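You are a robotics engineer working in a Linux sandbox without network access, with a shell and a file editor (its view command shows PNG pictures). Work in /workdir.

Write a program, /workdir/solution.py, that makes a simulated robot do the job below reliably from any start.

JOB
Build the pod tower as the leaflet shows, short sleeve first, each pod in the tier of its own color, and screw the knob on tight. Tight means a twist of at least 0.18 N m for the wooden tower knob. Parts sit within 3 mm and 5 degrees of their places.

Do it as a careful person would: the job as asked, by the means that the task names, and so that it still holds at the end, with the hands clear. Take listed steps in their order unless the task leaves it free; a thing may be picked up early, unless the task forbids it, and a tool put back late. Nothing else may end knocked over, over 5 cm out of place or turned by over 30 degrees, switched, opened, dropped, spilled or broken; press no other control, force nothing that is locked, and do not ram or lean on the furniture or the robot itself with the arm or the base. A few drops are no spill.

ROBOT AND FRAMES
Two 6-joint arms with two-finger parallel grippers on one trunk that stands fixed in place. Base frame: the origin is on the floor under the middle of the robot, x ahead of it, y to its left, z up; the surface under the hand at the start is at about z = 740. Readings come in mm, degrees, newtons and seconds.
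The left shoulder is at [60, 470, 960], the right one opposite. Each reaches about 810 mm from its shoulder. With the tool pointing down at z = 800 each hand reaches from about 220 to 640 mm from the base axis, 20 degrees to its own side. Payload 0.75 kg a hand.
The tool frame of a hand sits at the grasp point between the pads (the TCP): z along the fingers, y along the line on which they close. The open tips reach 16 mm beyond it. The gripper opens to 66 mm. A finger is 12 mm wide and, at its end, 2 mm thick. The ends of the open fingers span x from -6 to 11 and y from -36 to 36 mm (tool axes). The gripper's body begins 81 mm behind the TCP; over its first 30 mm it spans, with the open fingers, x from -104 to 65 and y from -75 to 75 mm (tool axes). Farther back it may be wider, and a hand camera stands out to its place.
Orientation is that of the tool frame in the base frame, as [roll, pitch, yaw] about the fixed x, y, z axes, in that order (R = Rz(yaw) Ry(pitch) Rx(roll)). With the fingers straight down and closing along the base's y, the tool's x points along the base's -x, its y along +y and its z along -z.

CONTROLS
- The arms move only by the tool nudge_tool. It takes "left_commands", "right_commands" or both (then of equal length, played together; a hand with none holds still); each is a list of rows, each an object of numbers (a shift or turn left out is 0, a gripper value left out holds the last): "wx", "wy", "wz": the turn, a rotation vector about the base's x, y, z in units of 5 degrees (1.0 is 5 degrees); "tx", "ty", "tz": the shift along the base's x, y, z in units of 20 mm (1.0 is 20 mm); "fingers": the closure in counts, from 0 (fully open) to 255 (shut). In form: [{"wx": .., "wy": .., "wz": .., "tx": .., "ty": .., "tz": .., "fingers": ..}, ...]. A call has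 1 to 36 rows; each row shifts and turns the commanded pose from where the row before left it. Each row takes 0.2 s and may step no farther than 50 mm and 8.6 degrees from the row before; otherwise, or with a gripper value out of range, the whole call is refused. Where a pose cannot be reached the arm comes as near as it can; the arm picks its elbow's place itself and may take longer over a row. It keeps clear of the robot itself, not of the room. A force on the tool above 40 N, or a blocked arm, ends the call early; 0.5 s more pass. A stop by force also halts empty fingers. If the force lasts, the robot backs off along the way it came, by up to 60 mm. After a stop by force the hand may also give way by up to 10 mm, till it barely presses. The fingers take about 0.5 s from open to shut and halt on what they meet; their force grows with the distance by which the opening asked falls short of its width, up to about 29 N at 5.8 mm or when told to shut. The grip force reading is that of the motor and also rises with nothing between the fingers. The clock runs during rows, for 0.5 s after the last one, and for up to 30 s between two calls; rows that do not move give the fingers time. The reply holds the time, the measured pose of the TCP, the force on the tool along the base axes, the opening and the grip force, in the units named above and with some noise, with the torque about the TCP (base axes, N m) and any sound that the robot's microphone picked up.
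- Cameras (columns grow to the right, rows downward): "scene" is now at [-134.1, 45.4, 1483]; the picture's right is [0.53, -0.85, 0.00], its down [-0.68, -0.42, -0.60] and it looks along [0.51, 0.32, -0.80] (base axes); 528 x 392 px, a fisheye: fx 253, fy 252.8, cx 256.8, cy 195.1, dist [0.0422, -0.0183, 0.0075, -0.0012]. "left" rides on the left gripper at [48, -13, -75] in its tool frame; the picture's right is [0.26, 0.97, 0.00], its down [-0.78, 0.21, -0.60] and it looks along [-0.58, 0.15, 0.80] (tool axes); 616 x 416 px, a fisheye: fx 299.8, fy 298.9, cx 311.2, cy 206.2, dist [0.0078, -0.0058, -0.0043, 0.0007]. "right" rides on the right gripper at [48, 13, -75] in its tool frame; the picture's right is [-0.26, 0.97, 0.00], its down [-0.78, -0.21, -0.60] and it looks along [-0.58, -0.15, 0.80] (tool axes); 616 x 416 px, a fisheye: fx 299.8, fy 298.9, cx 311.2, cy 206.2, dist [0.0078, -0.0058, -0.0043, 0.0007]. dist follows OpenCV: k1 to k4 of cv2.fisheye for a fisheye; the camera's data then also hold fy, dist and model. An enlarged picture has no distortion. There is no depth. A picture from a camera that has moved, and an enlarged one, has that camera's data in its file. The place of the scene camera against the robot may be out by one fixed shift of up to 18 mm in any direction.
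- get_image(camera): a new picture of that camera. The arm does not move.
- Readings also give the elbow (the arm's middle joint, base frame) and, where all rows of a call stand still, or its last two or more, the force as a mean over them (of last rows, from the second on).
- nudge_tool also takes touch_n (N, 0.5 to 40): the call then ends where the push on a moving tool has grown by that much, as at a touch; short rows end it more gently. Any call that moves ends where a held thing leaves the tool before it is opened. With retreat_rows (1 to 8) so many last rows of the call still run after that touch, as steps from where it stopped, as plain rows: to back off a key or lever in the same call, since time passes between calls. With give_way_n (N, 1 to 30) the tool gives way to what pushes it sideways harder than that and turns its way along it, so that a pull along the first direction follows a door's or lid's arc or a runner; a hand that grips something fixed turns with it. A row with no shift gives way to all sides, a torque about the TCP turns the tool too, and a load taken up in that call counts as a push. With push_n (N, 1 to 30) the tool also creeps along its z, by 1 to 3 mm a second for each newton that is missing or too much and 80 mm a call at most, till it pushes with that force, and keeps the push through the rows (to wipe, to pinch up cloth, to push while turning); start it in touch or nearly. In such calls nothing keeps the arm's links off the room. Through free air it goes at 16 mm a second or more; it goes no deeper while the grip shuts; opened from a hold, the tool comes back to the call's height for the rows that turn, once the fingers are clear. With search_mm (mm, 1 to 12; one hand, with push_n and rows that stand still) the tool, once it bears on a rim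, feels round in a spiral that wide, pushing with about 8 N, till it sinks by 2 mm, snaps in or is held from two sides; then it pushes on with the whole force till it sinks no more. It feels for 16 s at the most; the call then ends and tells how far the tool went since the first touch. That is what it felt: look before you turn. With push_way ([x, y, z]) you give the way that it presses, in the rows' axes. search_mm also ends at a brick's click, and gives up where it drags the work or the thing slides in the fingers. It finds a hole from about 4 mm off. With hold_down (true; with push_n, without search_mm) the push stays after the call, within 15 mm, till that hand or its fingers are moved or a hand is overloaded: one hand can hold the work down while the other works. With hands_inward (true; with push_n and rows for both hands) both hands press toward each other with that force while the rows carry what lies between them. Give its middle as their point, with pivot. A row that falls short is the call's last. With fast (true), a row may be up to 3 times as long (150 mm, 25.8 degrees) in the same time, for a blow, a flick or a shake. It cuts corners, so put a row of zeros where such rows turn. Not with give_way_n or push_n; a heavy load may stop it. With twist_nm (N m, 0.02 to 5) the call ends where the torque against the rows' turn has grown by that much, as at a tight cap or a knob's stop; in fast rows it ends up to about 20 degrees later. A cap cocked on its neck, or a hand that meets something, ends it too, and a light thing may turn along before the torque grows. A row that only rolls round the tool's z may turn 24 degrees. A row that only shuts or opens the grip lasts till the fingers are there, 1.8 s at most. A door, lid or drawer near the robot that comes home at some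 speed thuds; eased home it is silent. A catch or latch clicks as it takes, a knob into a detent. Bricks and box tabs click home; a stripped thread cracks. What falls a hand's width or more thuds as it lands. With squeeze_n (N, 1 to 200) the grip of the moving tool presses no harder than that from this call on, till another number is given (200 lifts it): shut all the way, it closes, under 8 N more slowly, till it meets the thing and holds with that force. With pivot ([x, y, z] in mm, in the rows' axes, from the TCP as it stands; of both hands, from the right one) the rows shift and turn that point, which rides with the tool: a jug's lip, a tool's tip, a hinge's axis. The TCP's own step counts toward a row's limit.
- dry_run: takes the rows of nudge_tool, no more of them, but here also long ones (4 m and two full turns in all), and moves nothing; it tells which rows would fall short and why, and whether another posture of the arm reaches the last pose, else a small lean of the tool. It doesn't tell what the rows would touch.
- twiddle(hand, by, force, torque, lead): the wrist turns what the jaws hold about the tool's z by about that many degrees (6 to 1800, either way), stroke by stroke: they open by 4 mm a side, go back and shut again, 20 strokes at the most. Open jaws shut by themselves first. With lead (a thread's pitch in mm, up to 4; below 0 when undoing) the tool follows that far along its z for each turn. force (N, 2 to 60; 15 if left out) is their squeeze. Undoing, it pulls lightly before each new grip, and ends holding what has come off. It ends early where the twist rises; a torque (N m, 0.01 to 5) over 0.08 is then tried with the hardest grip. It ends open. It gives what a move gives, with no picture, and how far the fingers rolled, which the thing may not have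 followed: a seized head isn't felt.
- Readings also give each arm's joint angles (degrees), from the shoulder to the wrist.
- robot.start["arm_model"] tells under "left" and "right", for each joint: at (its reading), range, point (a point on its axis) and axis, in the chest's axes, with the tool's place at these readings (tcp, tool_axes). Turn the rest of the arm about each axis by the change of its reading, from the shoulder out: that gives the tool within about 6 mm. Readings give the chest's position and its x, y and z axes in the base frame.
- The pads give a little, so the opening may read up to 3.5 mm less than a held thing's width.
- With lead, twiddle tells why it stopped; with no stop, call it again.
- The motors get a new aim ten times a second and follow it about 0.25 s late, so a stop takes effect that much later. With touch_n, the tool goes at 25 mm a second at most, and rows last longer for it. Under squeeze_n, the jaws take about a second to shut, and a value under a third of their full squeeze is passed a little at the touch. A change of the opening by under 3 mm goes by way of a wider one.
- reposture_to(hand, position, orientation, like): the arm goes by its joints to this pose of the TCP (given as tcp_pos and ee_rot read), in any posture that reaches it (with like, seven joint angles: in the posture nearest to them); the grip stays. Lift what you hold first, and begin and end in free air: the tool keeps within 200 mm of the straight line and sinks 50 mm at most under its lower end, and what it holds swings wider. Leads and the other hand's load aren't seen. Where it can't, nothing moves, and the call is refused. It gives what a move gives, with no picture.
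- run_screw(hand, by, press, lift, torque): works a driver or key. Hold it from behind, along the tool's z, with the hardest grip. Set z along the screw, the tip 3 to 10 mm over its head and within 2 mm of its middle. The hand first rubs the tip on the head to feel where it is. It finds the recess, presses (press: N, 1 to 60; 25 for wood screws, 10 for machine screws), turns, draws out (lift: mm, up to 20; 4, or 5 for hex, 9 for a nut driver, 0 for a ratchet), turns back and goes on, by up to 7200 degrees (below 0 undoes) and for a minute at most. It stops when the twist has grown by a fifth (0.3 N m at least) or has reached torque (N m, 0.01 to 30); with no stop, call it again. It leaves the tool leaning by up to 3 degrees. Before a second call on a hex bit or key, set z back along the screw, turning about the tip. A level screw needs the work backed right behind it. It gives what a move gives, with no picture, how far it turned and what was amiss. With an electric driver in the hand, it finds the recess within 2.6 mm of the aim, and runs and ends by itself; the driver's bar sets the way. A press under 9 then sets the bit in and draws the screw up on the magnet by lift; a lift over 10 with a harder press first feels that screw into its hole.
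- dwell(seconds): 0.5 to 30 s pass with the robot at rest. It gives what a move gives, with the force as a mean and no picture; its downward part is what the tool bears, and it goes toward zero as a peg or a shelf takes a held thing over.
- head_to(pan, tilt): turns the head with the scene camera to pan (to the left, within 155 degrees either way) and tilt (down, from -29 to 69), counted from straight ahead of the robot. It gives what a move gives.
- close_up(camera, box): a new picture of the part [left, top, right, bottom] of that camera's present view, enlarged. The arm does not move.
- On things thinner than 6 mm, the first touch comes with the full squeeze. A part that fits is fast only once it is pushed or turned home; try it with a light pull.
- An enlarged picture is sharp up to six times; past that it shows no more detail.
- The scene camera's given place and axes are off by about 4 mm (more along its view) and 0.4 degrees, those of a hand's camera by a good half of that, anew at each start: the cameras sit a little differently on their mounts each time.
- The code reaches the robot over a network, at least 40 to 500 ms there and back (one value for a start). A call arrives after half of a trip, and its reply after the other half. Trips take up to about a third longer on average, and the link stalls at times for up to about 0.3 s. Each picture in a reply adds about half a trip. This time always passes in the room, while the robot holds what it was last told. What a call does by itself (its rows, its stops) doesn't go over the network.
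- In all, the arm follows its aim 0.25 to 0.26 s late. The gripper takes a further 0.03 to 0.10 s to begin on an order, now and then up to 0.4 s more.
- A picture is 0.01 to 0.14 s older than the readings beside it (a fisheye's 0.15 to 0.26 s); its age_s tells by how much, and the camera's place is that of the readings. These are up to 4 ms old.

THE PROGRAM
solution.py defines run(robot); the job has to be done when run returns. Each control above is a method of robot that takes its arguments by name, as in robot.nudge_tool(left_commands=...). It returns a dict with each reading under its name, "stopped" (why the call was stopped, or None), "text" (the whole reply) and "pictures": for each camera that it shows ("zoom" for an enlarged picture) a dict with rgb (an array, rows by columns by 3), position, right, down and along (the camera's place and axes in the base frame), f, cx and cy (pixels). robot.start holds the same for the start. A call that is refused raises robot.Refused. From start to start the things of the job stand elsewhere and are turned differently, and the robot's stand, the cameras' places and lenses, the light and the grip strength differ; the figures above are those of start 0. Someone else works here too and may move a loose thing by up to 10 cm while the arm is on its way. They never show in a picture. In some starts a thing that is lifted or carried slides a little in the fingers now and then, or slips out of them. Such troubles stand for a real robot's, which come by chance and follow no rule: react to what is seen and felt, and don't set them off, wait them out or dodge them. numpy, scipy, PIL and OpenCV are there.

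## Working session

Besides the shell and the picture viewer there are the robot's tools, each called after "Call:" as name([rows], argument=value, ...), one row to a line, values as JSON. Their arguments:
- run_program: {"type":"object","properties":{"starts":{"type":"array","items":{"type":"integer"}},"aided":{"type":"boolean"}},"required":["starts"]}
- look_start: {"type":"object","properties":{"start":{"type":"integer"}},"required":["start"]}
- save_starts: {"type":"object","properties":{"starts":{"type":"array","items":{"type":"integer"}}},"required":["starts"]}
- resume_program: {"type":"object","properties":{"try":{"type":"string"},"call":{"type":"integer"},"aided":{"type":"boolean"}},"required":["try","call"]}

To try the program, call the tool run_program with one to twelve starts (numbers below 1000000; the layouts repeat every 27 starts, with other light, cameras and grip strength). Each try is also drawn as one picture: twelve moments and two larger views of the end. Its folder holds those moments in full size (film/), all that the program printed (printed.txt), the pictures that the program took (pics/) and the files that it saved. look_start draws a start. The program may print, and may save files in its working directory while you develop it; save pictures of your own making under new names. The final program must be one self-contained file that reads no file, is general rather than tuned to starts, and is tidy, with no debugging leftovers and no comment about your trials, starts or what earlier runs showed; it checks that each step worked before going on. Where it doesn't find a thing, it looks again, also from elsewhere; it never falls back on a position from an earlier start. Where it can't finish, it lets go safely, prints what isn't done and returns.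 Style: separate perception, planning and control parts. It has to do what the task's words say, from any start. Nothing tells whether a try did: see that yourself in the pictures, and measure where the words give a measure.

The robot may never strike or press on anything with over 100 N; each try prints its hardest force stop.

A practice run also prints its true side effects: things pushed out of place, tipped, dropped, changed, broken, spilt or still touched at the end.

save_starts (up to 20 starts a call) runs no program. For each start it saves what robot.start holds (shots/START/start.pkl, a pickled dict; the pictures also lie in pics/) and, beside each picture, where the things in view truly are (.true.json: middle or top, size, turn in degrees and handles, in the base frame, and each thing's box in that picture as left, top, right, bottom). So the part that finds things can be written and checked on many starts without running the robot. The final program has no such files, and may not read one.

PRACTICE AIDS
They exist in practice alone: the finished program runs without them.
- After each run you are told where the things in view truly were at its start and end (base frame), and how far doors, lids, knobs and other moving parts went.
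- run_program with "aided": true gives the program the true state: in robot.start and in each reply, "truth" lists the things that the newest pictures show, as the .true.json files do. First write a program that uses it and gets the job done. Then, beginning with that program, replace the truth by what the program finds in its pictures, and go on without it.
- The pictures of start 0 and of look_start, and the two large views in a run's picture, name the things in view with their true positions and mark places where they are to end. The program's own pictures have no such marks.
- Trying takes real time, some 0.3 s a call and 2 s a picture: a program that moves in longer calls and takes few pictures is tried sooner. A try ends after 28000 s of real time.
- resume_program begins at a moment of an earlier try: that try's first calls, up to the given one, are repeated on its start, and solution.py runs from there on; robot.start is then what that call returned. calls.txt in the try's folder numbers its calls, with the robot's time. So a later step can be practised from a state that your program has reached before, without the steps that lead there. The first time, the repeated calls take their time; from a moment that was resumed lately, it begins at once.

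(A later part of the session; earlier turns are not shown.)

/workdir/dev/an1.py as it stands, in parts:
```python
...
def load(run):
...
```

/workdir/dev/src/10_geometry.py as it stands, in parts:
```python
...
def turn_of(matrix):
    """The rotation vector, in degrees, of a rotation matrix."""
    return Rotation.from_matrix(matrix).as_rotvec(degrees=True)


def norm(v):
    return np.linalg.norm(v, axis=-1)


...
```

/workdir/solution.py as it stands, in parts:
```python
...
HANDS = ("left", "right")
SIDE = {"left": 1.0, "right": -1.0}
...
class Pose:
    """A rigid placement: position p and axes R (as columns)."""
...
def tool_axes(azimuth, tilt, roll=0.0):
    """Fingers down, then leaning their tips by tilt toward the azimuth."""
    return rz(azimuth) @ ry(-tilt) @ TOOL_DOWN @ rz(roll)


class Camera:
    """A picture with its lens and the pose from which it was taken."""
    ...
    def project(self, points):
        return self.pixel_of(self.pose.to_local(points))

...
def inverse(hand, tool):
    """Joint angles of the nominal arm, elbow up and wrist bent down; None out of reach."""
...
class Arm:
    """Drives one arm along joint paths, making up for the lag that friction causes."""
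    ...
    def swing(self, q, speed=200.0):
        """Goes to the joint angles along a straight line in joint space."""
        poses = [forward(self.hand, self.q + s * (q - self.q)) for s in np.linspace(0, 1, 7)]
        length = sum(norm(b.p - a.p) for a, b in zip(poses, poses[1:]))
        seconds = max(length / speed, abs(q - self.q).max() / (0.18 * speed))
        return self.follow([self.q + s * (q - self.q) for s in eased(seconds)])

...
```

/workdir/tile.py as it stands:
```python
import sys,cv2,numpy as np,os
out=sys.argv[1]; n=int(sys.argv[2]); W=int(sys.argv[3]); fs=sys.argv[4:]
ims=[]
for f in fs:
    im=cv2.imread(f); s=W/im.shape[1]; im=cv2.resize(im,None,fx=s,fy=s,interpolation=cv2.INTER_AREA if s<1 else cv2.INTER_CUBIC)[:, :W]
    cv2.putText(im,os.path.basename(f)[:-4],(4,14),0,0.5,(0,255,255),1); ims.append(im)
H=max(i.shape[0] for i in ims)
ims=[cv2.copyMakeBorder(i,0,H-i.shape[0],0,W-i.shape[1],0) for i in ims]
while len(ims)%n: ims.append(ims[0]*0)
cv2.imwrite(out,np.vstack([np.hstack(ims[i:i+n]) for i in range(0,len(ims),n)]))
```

```bash
cd /workdir/runs/019_start49; grep -A140 -m1 "truth wooden" printed.txt | grep -v "^right_\|^chest\|truth pod tower" | cut -c1-200 | head -70
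```

```text
   truth wooden tower knob [436.0, 93.0, 922.0] -65.0 0 [905.0, 939.0]
turn [436.87  91.59 931.79] F [3.9, -2.5, 5.3] T [-0.32, 0.08, 0.01] w 32.3 24.6 
[  44.41   37.33   58.4     2.68   82.82 -159.2 ]
   truth wooden tower knob [435.0, 93.0, 918.0] 136.0 0 [901.0, 935.0]
back [436.05  92.81 926.8 ] F [-0.5, 1.7, -0.8] T [-0.03, -0.09, -0.03] w 46.4 0.0 
regrip [435.17  93.43 933.44] F [2.05, -1.6, -0.56] T [0.05, 0.26, 0.0] w 32.5 24.4 
turn [434.65  93.23 932.03] F [0.2, 0.3, 0.6] T [-0.32, -0.03, 0.01] w 32.5 24.8 
[  44.36   36.47   59.87    2.93   82.01 -159.32]
   truth wooden tower knob [435.0, 93.0, 918.0] 176.0 0 [901.0, 935.0]
back [433.43  93.47 929.2 ] F [0.9, -1.1, 0.0] T [-0.04, -0.06, 0.02] w 46.6 0.1 
regrip [435.36  93.43 932.74] F [-0.43, 0.85, 4.8] T [0.08, 0.16, -0.04] w 32.3 25.3 
turn [434.96  92.72 931.65] F [-2.4, 1.2, 3.8] T [-0.24, 0.15, -0.01] w 32.3 24.8 
[  44.41   36.65   59.64    2.83   82.09 -159.05]
   truth wooden tower knob [435.0, 93.0, 917.0] -145.0 0 [900.0, 934.0]
back [434.58  93.63 930.78] F [-0.3, -0.5, 0.0] T [0.09, 0.06, -0.02] w 46.4 0.1 
regrip [435.47  92.93 932.66] F [-0.65, 0.57, 2.01] T [0.0, -0.02, 0.03] w 32.3 25.1 
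turn [435.6   92.93 931.15] F [-0.9, 0.9, 5.6] T [-0.07, 0.16, 0.03] w 32.3 24.8 
[  44.15   36.7    59.64    3.36   82.   -159.88]
   truth wooden tower knob [435.0, 93.0, 916.0] -105.0 0 [899.0, 933.0]
back [434.23  93.35 929.41] F [0.2, -0.4, -0.4] T [0.07, 0.06, 0.03] w 46.2 0.1 
regrip [435.63  92.93 933.09] F [-1.44, 1.18, 0.55] T [0.07, 0.11, -0.04] w 32.1 25.1 
turn [435.7   92.73 931.25] F [-1.6, 1.2, 3.2] T [-0.13, 0.08, 0.04] w 32.5 24.9 
[  44.16   36.74   59.55    3.35   82.04 -159.67]
   truth wooden tower knob [435.0, 93.0, 915.0] -64.0 0 [898.0, 932.0]
back [435.91  92.93 928.7 ] F [0.9, -0.2, 1.3] T [-0.02, 0.01, 0.0] w 46.4 0.0 
regrip [435.5   93.44 928.59] F [4.2, -4.25, -0.01] T [0.02, -0.03, 0.02] w 32.5 24.9 
turn [434.92  93.25 927.12] F [-0.1, 0.0, 3.2] T [0.21, 0.03, 0.05] w 32.5 25.0 
[  44.21   37.21   59.52    3.28   82.26 -159.6 ]
   truth wooden tower knob [435.0, 93.0, 914.0] -24.0 0 [897.0, 931.0]
back [434.44  94.77 926.46] F [-0.5, 1.3, 0.0] T [0.06, -0.01, -0.02] w 46.6 0.1 
regrip [435.63  93.32 928.83] F [1.97, -1.89, 2.89] T [0.02, 0.05, 0.06] w 32.5 24.6 
turn [435.27  93.23 927.16] F [1.5, 0.4, 1.5] T [-0.25, -0.04, 0.02] w 32.3 24.1 
[  44.19   36.45   60.85    3.25   80.73 -159.5 ]
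   truth wooden tower knob [435.0, 93.0, 913.0] 16.0 0 [896.0, 930.0]
back [433.17  92.46 924.94] F [0.4, -0.4, -0.5] T [0.03, 0.07, 0.06] w 46.4 0.1 
regrip [434.36  92.73 927.59] F [1.1, -1.39, -3.38] T [0.01, -0.1, -0.04] w 32.3 24.7 
turn [434.29  92.43 926.08] F [-0.3, 0.7, 1.4] T [-0.29, 0.19, 0.19] w 32.3 25.5 
[  44.35   36.61   60.79    3.2    80.82 -158.63]
   truth wooden tower knob [434.0, 93.0, 912.0] 55.0 0 [895.0, 929.0]
back [433.47  92.55 923.85] F [0.9, -1.4, 0.1] T [0.03, 0.03, -0.03] w 46.2 0.0 
regrip [434.84  92.53 928.55] F [-2.64, 2.13, 1.69] T [0.19, -0.07, 0.04] w 32.3 25.2 
turn [435.04  92.22 928.15] F [-1.1, 0.9, 2.1] T [0.05, -0.05, -0.17] w 32.3 24.7 stopped in row 3 (left hand): the torque grew by the amount asked; the commanded pose is now the measured one
[ 44.41  37.    59.69   2.93  81.86 149.99]
   truth wooden tower knob [435.0, 93.0, 912.0] 48.0 0 [895.0, 929.0]
t: 460.8
left_tcp_pos: [432.4, 91.1, 929.4]
left_ee_rot: [178.2, -2.7, -74.0]
left_ft_force: [-1.1, 0.9, 2.1]
left_ft_torque: [0.05, -0.05, -0.17]
left_grip_width: 32.3
left_gripper_force: 24.7
left_joint angles: [44.4, 36.9, 0.0, 59.7, 3.0, 81.8, 149.9]
left_elbow: [223.1, 311.0, 1163.9]
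left joints allow a turn about the tool's z of: [320.0, -20.0]
head pan, tilt: [0.0, 45.1]
stopped in row 3 (left hand): the torque grew by the amount asked; the commanded pose is now the measured one
more [435.03  92.22 928.24] F [-1.51, 1.61, -0.44] T [0.0, -0.09, 0.06] w 32.3 24.8 
[ 44.39  36.97  59.72   2.98  81.83 151.46]
   truth wooden tower knob [435.0, 93.0, 912.0] 49.0 0 [895.0, 929.0]
more [435.03  92.22 928.24] F [-1.29, 1.2, -0.59] T [-0.03, -0.05, 0.06] w 32.3 25.0 
[ 44.39  36.97  59.72   2.98  81.83 151.46]
   truth wooden tower knob [435.0, 93.0, 912.0] 49.0 0 [895.0, 929.0]
more [435.03  92.22 928.24] F [-1.44, 1.49, -0.68] T [-0.04, -0.02, 0.08] w 32.3 25.0 
[ 44.39  36.98  59.7    2.99  81.86 151.15]
   truth wooden tower knob [435.0, 93.0, 912.0] 49.0 0 [895.0, 929.0]
more [434.93  92.23 928.24] F [-1.8, 1.43, -1.39] T [-0.1, -0.09, 0.14] w 32.3 25.2 
[ 44.38  37.02  59.64   3.01  81.94 150.05]
   truth wooden tower knob [435.0, 93.0, 912.0] 47.0 0 [895.0, 929.0]
more [435.03  92.23 928.23] F [-0.86, 0.0, -0.58] T [0.01, -0.1, 0.13] w 32.3 25.3 
[ 44.37  37.02  59.65   3.03  81.92 147.83]
```

```bash
cd /workdir/dev; cat > x4.py <<'E'
def run(robot):
    A={h:Arm(robot,h) for h in HANDS}
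    for h in HANDS:
        A[h].swing(inverse(h,Pose([280,540*SIDE[h],1080],tool_axes(0,0))),300)
    robot.head_to(pan=0,tilt=48)
    r=robot.get_image(camera='scene'); out=[(r['pictures']['scene'],r['truth'])]; c=Camera(out[0][0])
    for y in (-480,-160,160,480):
        u,v=c.project([470,y,760]); r=robot.close_up(camera='scene',box=[int(u-66),int(v-66),int(u-66)+132,int(v-66)+132]); out.append((r['pictures']['zoom'],r['truth']))
    pickle.dump(out,open('survey.pkl','wb'))
E
cat src/00* src/10* src/60* cal22.py x4.py > ../solution.py
```

```text
(no output)
```

Call:
run_program(starts=[0,1,2,3,4,5,6,7,8,9], aided=true)

```text
start 0: the program ran to its end; ended at 10 s after 8 calls; force stops 0; side effects: none; picture: runs/020_start0/film.png
truly, at the start (base frame, mm): pod tower foot middle [607.0, 110.0, 824.0], turned -94.0 degrees; red tower tier middle [601.0, 288.0, 752.0], turned -167.0 degrees; dark roast pod middle [344.0, 384.0, 762.0], turned 106.0 degrees; dark roast pod middle [287.0, -75.0, 762.0], turned -83.0 degrees; dark roast pod middle [377.0, 0.0, 762.0], turned -93.0 degrees; dark roast pod middle [452.0, 253.0, 762.0], turned 78.0 degrees; long spacer sleeve middle [366.0, 194.0, 767.0], turned 67.0 degrees; green tower tier middle [584.0, -127.0, 752.0], turned 7.0 degrees; decaf pod middle [405.0, -143.0, 762.0], turned -106.0 degrees; decaf pod middle [443.0, 133.0, 762.0], turned -41.0 degrees; decaf pod middle [488.0, 28.0, 762.0], turned 83.0 degrees; decaf pod middle [367.0, -224.0, 762.0], turned -61.0 degrees; brass ferrule middle [472.0, -131.0, 746.0], turned 154.0 degrees; wooden tower knob middle [346.0, 81.0, 757.0], turned -101.0 degrees
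truly, at the end (base frame, mm): pod tower foot middle [607.0, 110.0, 824.0], turned -94.0 degrees; short spacer sleeve middle [502.0, 135.0, 754.0], turned 3.0 degrees; red tower tier middle [601.0, 288.0, 752.0], turned -167.0 degrees; dark roast pod middle [344.0, 384.0, 762.0], turned 106.0 degrees; dark roast pod middle [287.0, -75.0, 762.0], turned -83.0 degrees; dark roast pod middle [377.0, 0.0, 762.0], turned -93.0 degrees; dark roast pod middle [452.0, 253.0, 762.0], turned 78.0 degrees; long spacer sleeve middle [366.0, 194.0, 767.0], turned 67.0 degrees; green tower tier middle [584.0, -127.0, 752.0], turned 7.0 degrees; decaf pod middle [405.0, -143.0, 762.0], turned -106.0 degrees; decaf pod middle [443.0, 133.0, 762.0], turned -41.0 degrees; decaf pod middle [488.0, 28.0, 762.0], turned 83.0 degrees; decaf pod middle [367.0, -224.0, 762.0], turned -61.0 degrees; brass ferrule middle [472.0, -131.0, 746.0], turned 154.0 degrees; wooden tower knob middle [346.0, 81.0, 757.0], turned -101.0 degrees; whole shallot middle [372.0, -451.0, 755.0], turned -20.0 degrees
truly, parts that move: brown mailer left front ear turns from 90 (shut) to 0 (open) degrees: -0 at the start, -0 to -0 on the way, -0 at the end

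start 1: the program ran to its end; ended at 9 s after 8 calls; force stops 0; side effects: none; picture: runs/020_start1/film.png
truly, at the start (base frame, mm): pod tower foot middle [494.0, -200.0, 824.0], turned 83.0 degrees; short spacer sleeve middle [442.0, -30.0, 754.0], turned -104.0 degrees; red tower tier middle [581.0, -30.0, 752.0], turned 108.0 degrees; dark roast pod middle [492.0, 215.0, 762.0], turned -119.0 degrees; dark roast pod middle [379.0, -487.0, 762.0], turned -125.0 degrees; dark roast pod middle [493.0, -553.0, 762.0], turned -13.0 degrees; dark roast pod middle [392.0, 187.0, 762.0], turned -59.0 degrees; long spacer sleeve middle [351.0, -258.0, 767.0], turned -143.0 degrees; green tower tier middle [577.0, -414.0, 752.0], turned 4.0 degrees; decaf pod middle [665.0, -290.0, 762.0], turned 142.0 degrees; decaf pod middle [352.0, -4.0, 762.0], turned -35.0 degrees; decaf pod middle [553.0, 106.0, 762.0], turned -103.0 degrees; decaf pod middle [376.0, -369.0, 762.0], turned -98.0 degrees; brass ferrule middle [600.0, -170.0, 746.0], turned 127.0 degrees; wooden tower knob middle [303.0, -147.0, 757.0], turned 117.0 degrees; whole shallot middle [372.0, -651.0, 755.0], turned -20.0 degrees
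truly, at the end (base frame, mm): pod tower foot middle [494.0, -200.0, 824.0], turned 83.0 degrees; short spacer sleeve middle [442.0, -30.0, 754.0], turned -104.0 degrees; red tower tier middle [581.0, -30.0, 752.0], turned 108.0 degrees; dark roast pod middle [492.0, 215.0, 762.0], turned -119.0 degrees; dark roast pod middle [379.0, -487.0, 762.0], turned -125.0 degrees; dark roast pod middle [493.0, -553.0, 762.0], turned -13.0 degrees; dark roast pod middle [392.0, 187.0, 762.0], turned -59.0 degrees; long spacer sleeve middle [351.0, -258.0, 767.0], turned -143.0 degrees; green tower tier middle [577.0, -414.0, 752.0], turned 4.0 degrees; decaf pod middle [665.0, -290.0, 762.0], turned 142.0 degrees; decaf pod middle [352.0, -4.0, 762.0], turned -35.0 degrees; decaf pod middle [553.0, 106.0, 762.0], turned -103.0 degrees; decaf pod middle [376.0, -369.0, 762.0], turned -98.0 degrees; wooden tower knob middle [303.0, -147.0, 757.0], turned 117.0 degrees; whole shallot middle [372.0, -651.0, 755.0], turned -20.0 degrees; rosemary carton middle [520.0, -645.0, 751.0], turned -5.0 degrees

start 2: the program ran to its end; ended at 12 s after 8 calls; force stops 0; side effects: none; picture: runs/020_start2/film.png
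truly, at the start (base frame, mm): pod tower foot middle [458.0, 22.0, 824.0], turned -146.0 degrees; short spacer sleeve middle [496.0, -113.0, 754.0], turned -164.0 degrees; red tower tier middle [584.0, 225.0, 752.0], turned 5.0 degrees; dark roast pod middle [367.0, 366.0, 762.0], turned -7.0 degrees; dark roast pod middle [316.0, -254.0, 762.0], turned 172.0 degrees; dark roast pod middle [514.0, -409.0, 762.0], turned -95.0 degrees; dark roast pod middle [467.0, 274.0, 762.0], turned -34.0 degrees; long spacer sleeve middle [406.0, 218.0, 767.0], turned -104.0 degrees; green tower tier middle [667.0, -253.0, 752.0], turned 0.0 degrees; decaf pod middle [427.0, -373.0, 762.0], turned -152.0 degrees; decaf pod middle [625.0, 18.0, 762.0], turned -45.0 degrees; decaf pod middle [310.0, 53.0, 762.0], turned 155.0 degrees; decaf pod middle [550.0, -275.0, 762.0], turned 170.0 degrees; brass ferrule middle [393.0, -111.0, 746.0], turned 57.0 degrees; wooden tower knob middle [596.0, -92.0, 757.0], turned -157.0 degrees; whole shallot middle [372.0, -501.0, 755.0], turned -20.0 degrees
truly, at the end (base frame, mm): pod tower foot middle [458.0, 22.0, 824.0], turned -146.0 degrees; short spacer sleeve middle [496.0, -113.0, 754.0], turned -164.0 degrees; red tower tier middle [584.0, 225.0, 752.0], turned 5.0 degrees; dark roast pod middle [367.0, 366.0, 762.0], turned -7.0 degrees; dark roast pod middle [316.0, -254.0, 762.0], turned 172.0 degrees; dark roast pod middle [514.0, -409.0, 762.0], turned -95.0 degrees; dark roast pod middle [467.0, 274.0, 762.0], turned -34.0 degrees; long spacer sleeve middle [406.0, 218.0, 767.0], turned -104.0 degrees; green tower tier middle [667.0, -253.0, 752.0], turned 0.0 degrees; decaf pod middle [427.0, -373.0, 762.0], turned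 -152.0 degrees; decaf pod middle [625.0, 18.0, 762.0], turned -45.0 degrees; decaf pod middle [310.0, 53.0, 762.0], turned 155.0 degrees; decaf pod middle [550.0, -275.0, 762.0], turned 170.0 degrees; brass ferrule middle [393.0, -111.0, 746.0], turned 57.0 degrees; wooden tower knob middle [596.0, -92.0, 757.0], turned -157.0 degrees; whole shallot middle [372.0, -501.0, 755.0], turned -20.0 degrees

start 3: the program ran to its end; ended at 12 s after 8 calls; force stops 0; side effects: none; picture: runs/020_start3/film.png
truly, at the start (base frame, mm): pod tower foot middle [412.0, 56.0, 824.0], turned -83.0 degrees; short spacer sleeve middle [270.0, 112.0, 754.0], turned 174.0 degrees; red tower tier middle [524.0, 223.0, 752.0], turned -82.0 degrees; dark roast pod middle [313.0, 238.0, 762.0], turned -137.0 degrees; dark roast pod middle [355.0, -335.0, 762.0], turned -74.0 degrees; dark roast pod middle [345.0, -259.0, 762.0], turned -45.0 degrees; dark roast pod middle [555.0, 340.0, 762.0], turned 59.0 degrees; long spacer sleeve middle [358.0, -102.0, 767.0], turned -43.0 degrees; green tower tier middle [500.0, -116.0, 752.0], turned -88.0 degrees; decaf pod middle [278.0, -158.0, 762.0], turned -78.0 degrees; decaf pod middle [404.0, 288.0, 762.0], turned -156.0 degrees; decaf pod middle [405.0, 210.0, 762.0], turned -31.0 degrees; decaf pod middle [444.0, -276.0, 762.0], turned 174.0 degrees; brass ferrule middle [280.0, -32.0, 746.0], turned -26.0 degrees; wooden tower knob middle [531.0, -278.0, 757.0], turned 176.0 degrees; leaflet middle [745.0, 43.0, 873.0], turned -81.0 degrees
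truly, at the end (base frame, mm): pod tower foot middle [412.0, 56.0, 824.0], turned -83.0 degrees; short spacer sleeve middle [270.0, 112.0, 754.0], turned 174.0 degrees; red tower tier middle [524.0, 223.0, 752.0], turned -82.0 degrees; dark roast pod middle [313.0, 238.0, 762.0], turned -137.0 degrees; dark roast pod middle [355.0, -335.0, 762.0], turned -74.0 degrees; dark roast pod middle [345.0, -259.0, 762.0], turned -45.0 degrees; dark roast pod middle [555.0, 340.0, 762.0], turned 59.0 degrees; long spacer sleeve middle [358.0, -102.0, 767.0], turned -43.0 degrees; green tower tier middle [500.0, -116.0, 752.0], turned -88.0 degrees; decaf pod middle [278.0, -158.0, 762.0], turned -78.0 degrees; decaf pod middle [404.0, 288.0, 762.0], turned -156.0 degrees; decaf pod middle [405.0, 210.0, 762.0], turned -31.0 degrees; decaf pod middle [444.0, -276.0, 762.0], turned 174.0 degrees; brass ferrule middle [280.0, -32.0, 746.0], turned -26.0 degrees; wooden tower knob middle [531.0, -278.0, 757.0], turned 176.0 degrees; whole shallot middle [322.0, -451.0, 755.0], turned -20.0 degrees

start 4: the program ran to its end; ended at 9 s after 8 calls; force stops 0; side effects: none; picture: runs/020_start4/film.png
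truly, at the start (base frame, mm): pod tower foot middle [490.0, -8.0, 824.0], turned -88.0 degrees; short spacer sleeve middle [411.0, -118.0, 754.0], turned 171.0 degrees; red tower tier middle [598.0, 205.0, 752.0], turned 148.0 degrees; dark roast pod middle [539.0, 378.0, 762.0], turned 178.0 degrees; dark roast pod middle [416.0, -284.0, 762.0], turned 88.0 degrees; dark roast pod middle [568.0, -114.0, 762.0], turned -5.0 degrees; dark roast pod middle [332.0, 191.0, 762.0], turned -48.0 degrees; long spacer sleeve middle [315.0, 10.0, 767.0], turned -33.0 degrees; green tower tier middle [547.0, -307.0, 752.0], turned -157.0 degrees; decaf pod middle [330.0, -215.0, 762.0], turned -117.0 degrees; decaf pod middle [443.0, 319.0, 762.0], turned 39.0 degrees; decaf pod middle [608.0, 2.0, 762.0], turned -65.0 degrees; decaf pod middle [397.0, -351.0, 762.0], turned 11.0 degrees; brass ferrule middle [363.0, -48.0, 746.0], turned -102.0 degrees; wooden tower knob middle [455.0, 199.0, 757.0], turned 30.0 degrees; whole shallot middle [372.0, -501.0, 755.0], turned -20.0 degrees
truly, at the end (base frame, mm): pod tower foot middle [490.0, -8.0, 824.0], turned -88.0 degrees; short spacer sleeve middle [411.0, -118.0, 754.0], turned 171.0 degrees; red tower tier middle [598.0, 205.0, 752.0], turned 148.0 degrees; dark roast pod middle [539.0, 378.0, 762.0], turned 178.0 degrees; dark roast pod middle [416.0, -284.0, 762.0], turned 88.0 degrees; dark roast pod middle [568.0, -114.0, 762.0], turned -5.0 degrees; dark roast pod middle [332.0, 191.0, 762.0], turned -48.0 degrees; long spacer sleeve middle [315.0, 10.0, 767.0], turned -33.0 degrees; green tower tier middle [547.0, -307.0, 752.0], turned -157.0 degrees; decaf pod middle [330.0, -215.0, 762.0], turned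 -117.0 degrees; decaf pod middle [443.0, 319.0, 762.0], turned 39.0 degrees; decaf pod middle [608.0, 2.0, 762.0], turned -65.0 degrees; decaf pod middle [397.0, -351.0, 762.0], turned 11.0 degrees; brass ferrule middle [363.0, -48.0, 746.0], turned -102.0 degrees; wooden tower knob middle [455.0, 199.0, 757.0], turned 30.0 degrees; whole shallot middle [372.0, -501.0, 755.0], turned -20.0 degrees

start 5: the program ran to its end; ended at 12 s after 8 calls; force stops 0; side effects: none; picture: runs/020_start5/film.png
truly, at the start (base frame, mm): pod tower foot middle [571.0, -15.0, 824.0], turned 58.0 degrees; short spacer sleeve middle [453.0, 61.0, 754.0], turned 66.0 degrees; red tower tier middle [546.0, 215.0, 752.0], turned -87.0 degrees; dark roast pod middle [338.0, 140.0, 762.0], turned 161.0 degrees; dark roast pod middle [486.0, -362.0, 762.0], turned -5.0 degrees; dark roast pod middle [397.0, -406.0, 762.0], turned -87.0 degrees; dark roast pod middle [393.0, -55.0, 762.0], turned -149.0 degrees; long spacer sleeve middle [454.0, -92.0, 767.0], turned -149.0 degrees; green tower tier middle [584.0, -225.0, 752.0], turned 63.0 degrees; decaf pod middle [314.0, -222.0, 762.0], turned 10.0 degrees; decaf pod middle [379.0, 386.0, 762.0], turned 123.0 degrees; decaf pod middle [364.0, 272.0, 762.0], turned 113.0 degrees; decaf pod middle [431.0, -172.0, 762.0], turned 27.0 degrees; brass ferrule middle [399.0, -276.0, 746.0], turned 34.0 degrees; wooden tower knob middle [350.0, 32.0, 757.0], turned 88.0 degrees; whole shallot middle [372.0, -501.0, 755.0], turned -20.0 degrees
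truly, at the end (base frame, mm): pod tower foot middle [571.0, -15.0, 824.0], turned 58.0 degrees; short spacer sleeve middle [453.0, 61.0, 754.0], turned 66.0 degrees; red tower tier middle [546.0, 215.0, 752.0], turned -87.0 degrees; dark roast pod middle [338.0, 140.0, 762.0], turned 161.0 degrees; dark roast pod middle [486.0, -362.0, 762.0], turned -5.0 degrees; dark roast pod middle [397.0, -406.0, 762.0], turned -87.0 degrees; dark roast pod middle [393.0, -55.0, 762.0], turned -149.0 degrees; long spacer sleeve middle [454.0, -92.0, 767.0], turned -149.0 degrees; green tower tier middle [584.0, -225.0, 752.0], turned 63.0 degrees; decaf pod middle [314.0, -222.0, 762.0], turned 10.0 degrees; decaf pod middle [379.0, 386.0, 762.0], turned 123.0 degrees; decaf pod middle [364.0, 272.0, 762.0], turned 113.0 degrees; decaf pod middle [431.0, -172.0, 762.0], turned 27.0 degrees; brass ferrule middle [399.0, -276.0, 746.0], turned 34.0 degrees; wooden tower knob middle [350.0, 32.0, 757.0], turned 88.0 degrees; whole shallot middle [372.0, -501.0, 755.0], turned -20.0 degrees

start 6: the program ran to its end; ended at 9 s after 8 calls; force stops 0; side effects: none; picture: runs/020_start6/film.png
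truly, at the start (base frame, mm): pod tower foot middle [603.0, 44.0, 824.0], turned -82.0 degrees; short spacer sleeve middle [487.0, 234.0, 754.0], turned 162.0 degrees; red tower tier middle [679.0, 221.0, 752.0], turned -87.0 degrees; dark roast pod middle [414.0, 240.0, 762.0], turned -170.0 degrees; dark roast pod middle [692.0, -77.0, 762.0], turned -144.0 degrees; dark roast pod middle [485.0, -204.0, 762.0], turned 71.0 degrees; dark roast pod middle [460.0, 420.0, 762.0], turned -91.0 degrees; long spacer sleeve middle [562.0, 290.0, 767.0], turned 121.0 degrees; green tower tier middle [685.0, -192.0, 752.0], turned -1.0 degrees; decaf pod middle [470.0, -50.0, 762.0], turned -159.0 degrees; decaf pod middle [620.0, 356.0, 762.0], turned -43.0 degrees; decaf pod middle [522.0, 160.0, 762.0], turned 99.0 degrees; decaf pod middle [490.0, -292.0, 762.0], turned -35.0 degrees; brass ferrule middle [376.0, -75.0, 746.0], turned 113.0 degrees; wooden tower knob middle [393.0, -154.0, 757.0], turned 135.0 degrees
truly, at the end (base frame, mm): pod tower foot middle [603.0, 44.0, 824.0], turned -82.0 degrees; short spacer sleeve middle [487.0, 234.0, 754.0], turned 162.0 degrees; red tower tier middle [679.0, 221.0, 752.0], turned -87.0 degrees; dark roast pod middle [414.0, 240.0, 762.0], turned -170.0 degrees; dark roast pod middle [692.0, -77.0, 762.0], turned -144.0 degrees; dark roast pod middle [485.0, -204.0, 762.0], turned 71.0 degrees; dark roast pod middle [460.0, 420.0, 762.0], turned -91.0 degrees; long spacer sleeve middle [562.0, 290.0, 767.0], turned 121.0 degrees; green tower tier middle [685.0, -192.0, 752.0], turned -1.0 degrees; decaf pod middle [470.0, -50.0, 762.0], turned -159.0 degrees; decaf pod middle [620.0, 356.0, 762.0], turned -43.0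 degrees; decaf pod middle [522.0, 160.0, 762.0], turned 99.0 degrees; decaf pod middle [490.0, -292.0, 762.0], turned -35.0 degrees; brass ferrule middle [376.0, -75.0, 746.0], turned 113.0 degrees; wooden tower knob middle [393.0, -154.0, 757.0], turned 135.0 degrees; whole shallot middle [472.0, -450.0, 755.0], turned -20.0 degrees

start 7: the program ran to its end; ended at 11 s after 8 calls; force stops 0; side effects: none; picture: runs/020_start7/film.png
truly, at the start (base frame, mm): pod tower foot middle [460.0, -7.0, 824.0], turned -85.0 degrees; short spacer sleeve middle [313.0, -242.0, 754.0], turned 152.0 degrees; red tower tier middle [443.0, 187.0, 752.0], turned -65.0 degrees; dark roast pod middle [338.0, -121.0, 762.0], turned 81.0 degrees; dark roast pod middle [334.0, -320.0, 762.0], turned -124.0 degrees; dark roast pod middle [550.0, -148.0, 762.0], turned 86.0 degrees; dark roast pod middle [445.0, 399.0, 762.0], turned 21.0 degrees; long spacer sleeve middle [270.0, 284.0, 767.0], turned -24.0 degrees; green tower tier middle [452.0, -346.0, 752.0], turned 8.0 degrees; decaf pod middle [300.0, 37.0, 762.0], turned -80.0 degrees; decaf pod middle [498.0, 325.0, 762.0], turned -88.0 degrees; decaf pod middle [342.0, 326.0, 762.0], turned 2.0 degrees; decaf pod middle [458.0, -145.0, 762.0], turned -174.0 degrees; brass ferrule middle [280.0, 171.0, 746.0], turned 164.0 degrees; wooden tower knob middle [579.0, 49.0, 757.0], turned 33.0 degrees; rosemary carton middle [470.0, -495.0, 751.0], turned -5.0 degrees
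truly, at the end (base frame, mm): pod tower foot middle [460.0, -7.0, 824.0], turned -85.0 degrees; short spacer sleeve middle [313.0, -242.0, 754.0], turned 152.0 degrees; red tower tier middle [443.0, 187.0, 752.0], turned -65.0 degrees; dark roast pod middle [338.0, -121.0, 762.0], turned 81.0 degrees; dark roast pod middle [334.0, -320.0, 762.0], turned -124.0 degrees; dark roast pod middle [550.0, -148.0, 762.0], turned 86.0 degrees; dark roast pod middle [445.0, 399.0, 762.0], turned 21.0 degrees; long spacer sleeve middle [270.0, 284.0, 767.0], turned -24.0 degrees; green tower tier middle [452.0, -346.0, 752.0], turned 8.0 degrees; decaf pod middle [300.0, 37.0, 762.0], turned -80.0 degrees; decaf pod middle [498.0, 325.0, 762.0], turned -88.0 degrees; decaf pod middle [342.0, 326.0, 762.0], turned 2.0 degrees; decaf pod middle [458.0, -145.0, 762.0], turned -174.0 degrees; brass ferrule middle [280.0, 171.0, 746.0], turned 164.0 degrees; wooden tower knob middle [579.0, 49.0, 757.0], turned 33.0 degrees; whole shallot middle [322.0, -501.0, 755.0], turned -20.0 degrees

start 8: the program ran to its end; ended at 10 s after 8 calls; force stops 0; side effects: none; picture: runs/020_start8/film.png
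truly, at the start (base frame, mm): pod tower foot middle [521.0, 38.0, 824.0], turned 81.0 degrees; short spacer sleeve middle [393.0, 86.0, 754.0], turned -103.0 degrees; red tower tier middle [573.0, 213.0, 752.0], turned 152.0 degrees; dark roast pod middle [296.0, 200.0, 762.0], turned 177.0 degrees; dark roast pod middle [338.0, -298.0, 762.0], turned 102.0 degrees; dark roast pod middle [355.0, -20.0, 762.0], turned -82.0 degrees; dark roast pod middle [532.0, 359.0, 762.0], turned -18.0 degrees; long spacer sleeve middle [362.0, 384.0, 767.0], turned 10.0 degrees; green tower tier middle [575.0, -171.0, 752.0], turned -87.0 degrees; decaf pod middle [459.0, -132.0, 762.0], turned -1.0 degrees; decaf pod middle [334.0, 116.0, 762.0], turned -24.0 degrees; decaf pod middle [428.0, 280.0, 762.0], turned -133.0 degrees; decaf pod middle [530.0, -361.0, 762.0], turned 174.0 degrees; brass ferrule middle [297.0, -234.0, 746.0], turned 30.0 degrees; wooden tower knob middle [450.0, 187.0, 757.0], turned 142.0 degrees
truly, at the end (base frame, mm): pod tower foot middle [521.0, 38.0, 824.0], turned 81.0 degrees; short spacer sleeve middle [393.0, 86.0, 754.0], turned -103.0 degrees; red tower tier middle [573.0, 213.0, 752.0], turned 152.0 degrees; dark roast pod middle [296.0, 200.0, 762.0], turned 177.0 degrees; dark roast pod middle [338.0, -298.0, 762.0], turned 102.0 degrees; dark roast pod middle [355.0, -20.0, 762.0], turned -82.0 degrees; dark roast pod middle [532.0, 359.0, 762.0], turned -18.0 degrees; long spacer sleeve middle [362.0, 384.0, 767.0], turned 10.0 degrees; green tower tier middle [575.0, -171.0, 752.0], turned -87.0 degrees; decaf pod middle [459.0, -132.0, 762.0], turned -1.0 degrees; decaf pod middle [334.0, 116.0, 762.0], turned -24.0 degrees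; decaf pod middle [428.0, 280.0, 762.0], turned -133.0 degrees; decaf pod middle [530.0, -361.0, 762.0], turned 174.0 degrees; brass ferrule middle [297.0, -234.0, 746.0], turned 30.0 degrees; wooden tower knob middle [450.0, 187.0, 757.0], turned 142.0 degrees; whole shallot middle [372.0, -501.0, 755.0], turned -20.0 degrees

start 9: the program ran to its end; ended at 9 s after 8 calls; force stops 0; side effects: none; picture: runs/020_start9/film.png
truly, at the start (base frame, mm): pod tower foot middle [553.0, 70.0, 824.0], turned -163.0 degrees; short spacer sleeve middle [434.0, 162.0, 754.0], turned -49.0 degrees; red tower tier middle [587.0, 251.0, 752.0], turned 64.0 degrees; dark roast pod middle [443.0, 272.0, 762.0], turned -100.0 degrees; dark roast pod middle [446.0, -371.0, 762.0], turned -83.0 degrees; dark roast pod middle [281.0, -80.0, 762.0], turned 173.0 degrees; dark roast pod middle [525.0, 377.0, 762.0], turned -82.0 degrees; long spacer sleeve middle [356.0, 16.0, 767.0], turned -120.0 degrees; green tower tier middle [556.0, -141.0, 752.0], turned -104.0 degrees; decaf pod middle [362.0, -57.0, 762.0], turned -145.0 degrees; decaf pod middle [391.0, 354.0, 762.0], turned -62.0 degrees; decaf pod middle [318.0, 142.0, 762.0], turned 157.0 degrees; decaf pod middle [489.0, -265.0, 762.0], turned 43.0 degrees; brass ferrule middle [324.0, -199.0, 746.0], turned 140.0 degrees; wooden tower knob middle [439.0, -109.0, 757.0], turned 58.0 degrees
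truly, at the end (base frame, mm): pod tower foot middle [553.0, 70.0, 824.0], turned -163.0 degrees; short spacer sleeve middle [434.0, 162.0, 754.0], turned -49.0 degrees; red tower tier middle [587.0, 251.0, 752.0], turned 64.0 degrees; dark roast pod middle [443.0, 272.0, 762.0], turned -100.0 degrees; dark roast pod middle [446.0, -371.0, 762.0], turned -83.0 degrees; dark roast pod middle [281.0, -80.0, 762.0], turned 173.0 degrees; dark roast pod middle [525.0, 377.0, 762.0], turned -82.0 degrees; long spacer sleeve middle [356.0, 16.0, 767.0], turned -120.0 degrees; green tower tier middle [556.0, -141.0, 752.0], turned -104.0 degrees; decaf pod middle [362.0, -57.0, 762.0], turned -145.0 degrees; decaf pod middle [391.0, 354.0, 762.0], turned -62.0 degrees; decaf pod middle [318.0, 142.0, 762.0], turned 157.0 degrees; decaf pod middle [489.0, -265.0, 762.0], turned 43.0 degrees; brass ferrule middle [324.0, -199.0, 746.0], turned 140.0 degrees; wooden tower knob middle [439.0, -109.0, 757.0], turned 58.0 degrees; whole shallot middle [372.0, -451.0, 755.0], turned -20.0 degrees
```

```bash
cd /workdir/dev; cat > lib.py <<'E'
import glob,pickle,sys,time
for f in sorted(glob.glob('/workdir/dev/src/*.py')): exec(compile(open(f).read(),f,'exec'))
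np.set_printoptions(precision=2,suppress=True,linewidth=200)
E
cat > v1.py <<'E'
exec(open('/workdir/dev/lib.py').read())
def mosaic(cams):
    X,Y=np.meshgrid(np.arange(900,150,-1.),np.arange(750,-750,-1.),indexing='ij'); P=np.stack([X,Y,np.full_like(X,740)],-1)
    out=np.zeros(X.shape+(3,),np.uint8); best=np.full(X.shape,-1e9)
    for i,c in enumerate(cams):
        uv=c.project(P).astype(np.float32); m=np.minimum(uv,c.size-1-uv).min(-1) if i else np.zeros(X.shape)
        im=cv2.remap(c.rgb,uv[...,0],uv[...,1],cv2.INTER_LINEAR); t=m>best; out[t]=im[t]; best[t]=m[t]
    return out
for s in range(10):
    d=pickle.load(open(f'/workdir/runs/020_start{s}/survey.pkl','rb')); cams=[Camera(p) for p,t in d]
    print(s,[c.told.p-cams[0].told.p for c in cams[1:]],[norm(turn_of(c.told.R@cams[0].told.R.T)).round(2) for c in cams[1:]],cams[1].focal,cams[1].centre)
    cv2.imwrite(f'/tmp/m{s}.png',mosaic(cams)[...,::-1])
E
python3 v1.py; python3 ../tile.py ../m1.png 2 950 /tmp/m[0-7].png
```

```text
0 [array([0., 0., 0.]), array([0., 0., 0.]), array([0., 0., 0.]), array([0., 0., 0.])] [np.float64(0.0), np.float64(0.0), np.float64(0.0), np.float64(0.0)] [755.4 755.4] [-164.5  213.8]
1 [array([0., 0., 0.]), array([0., 0., 0.]), array([0., 0., 0.]), array([0., 0., 0.])] [np.float64(0.0), np.float64(0.0), np.float64(0.0), np.float64(0.0)] [755.4 755.4] [-164.5  213.8]
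2 [array([0., 0., 0.]), array([0., 0., 0.]), array([0., 0., 0.]), array([0., 0., 0.])] [np.float64(0.0), np.float64(0.0), np.float64(0.0), np.float64(0.0)] [750.6 750.6] [-166.4  210. ]
3 [array([0., 0., 0.]), array([0., 0., 0.]), array([0., 0., 0.]), array([0., 0., 0.])] [np.float64(0.0), np.float64(0.0), np.float64(0.0), np.float64(0.0)] [755.4 755.4] [-164.5  213.8]
4 [array([0., 0., 0.]), array([0., 0., 0.]), array([0., 0., 0.]), array([0., 0., 0.])] [np.float64(0.0), np.float64(0.01), np.float64(0.01), np.float64(0.01)] [750.6 750.6] [-166.4  210. ]
5 [array([0., 0., 0.]), array([0., 0., 0.]), array([0., 0., 0.]), array([0., 0., 0.])] [np.float64(0.0), np.float64(0.0), np.float64(0.0), np.float64(0.0)] [755.4 755.4] [-164.5  213.8]
6 [array([0., 0., 0.]), array([0., 0., 0.]), array([0., 0., 0.]), array([0., 0., 0.])] [np.float64(0.0), np.float64(0.0), np.float64(0.0), np.float64(0.0)] [751.7 751.7] [-166.6  213.8]
7 [array([0., 0., 0.]), array([0., 0., 0.]), array([0., 0., 0.]), array([0., 0., 0.])] [np.float64(0.0), np.float64(0.0), np.float64(0.0), np.float64(0.0)] [755.4 755.4] [-164.5  213.8]
8 [array([0., 0., 0.]), array([0., 0., 0.]), array([0., 0., 0.]), array([0., 0., 0.])] [np.float64(0.0), np.float64(0.0), np.float64(0.0), np.float64(0.0)] [755.4 755.4] [-164.5  213.8]
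9 [array([0., 0., 0.]), array([0., 0., 0.]), array([0., 0., 0.]), array([0., 0., 0.])] [np.float64(0.0), np.float64(0.0), np.float64(0.0), np.float64(0.0)] [751.7 751.7] [-166.6  213.8]
```

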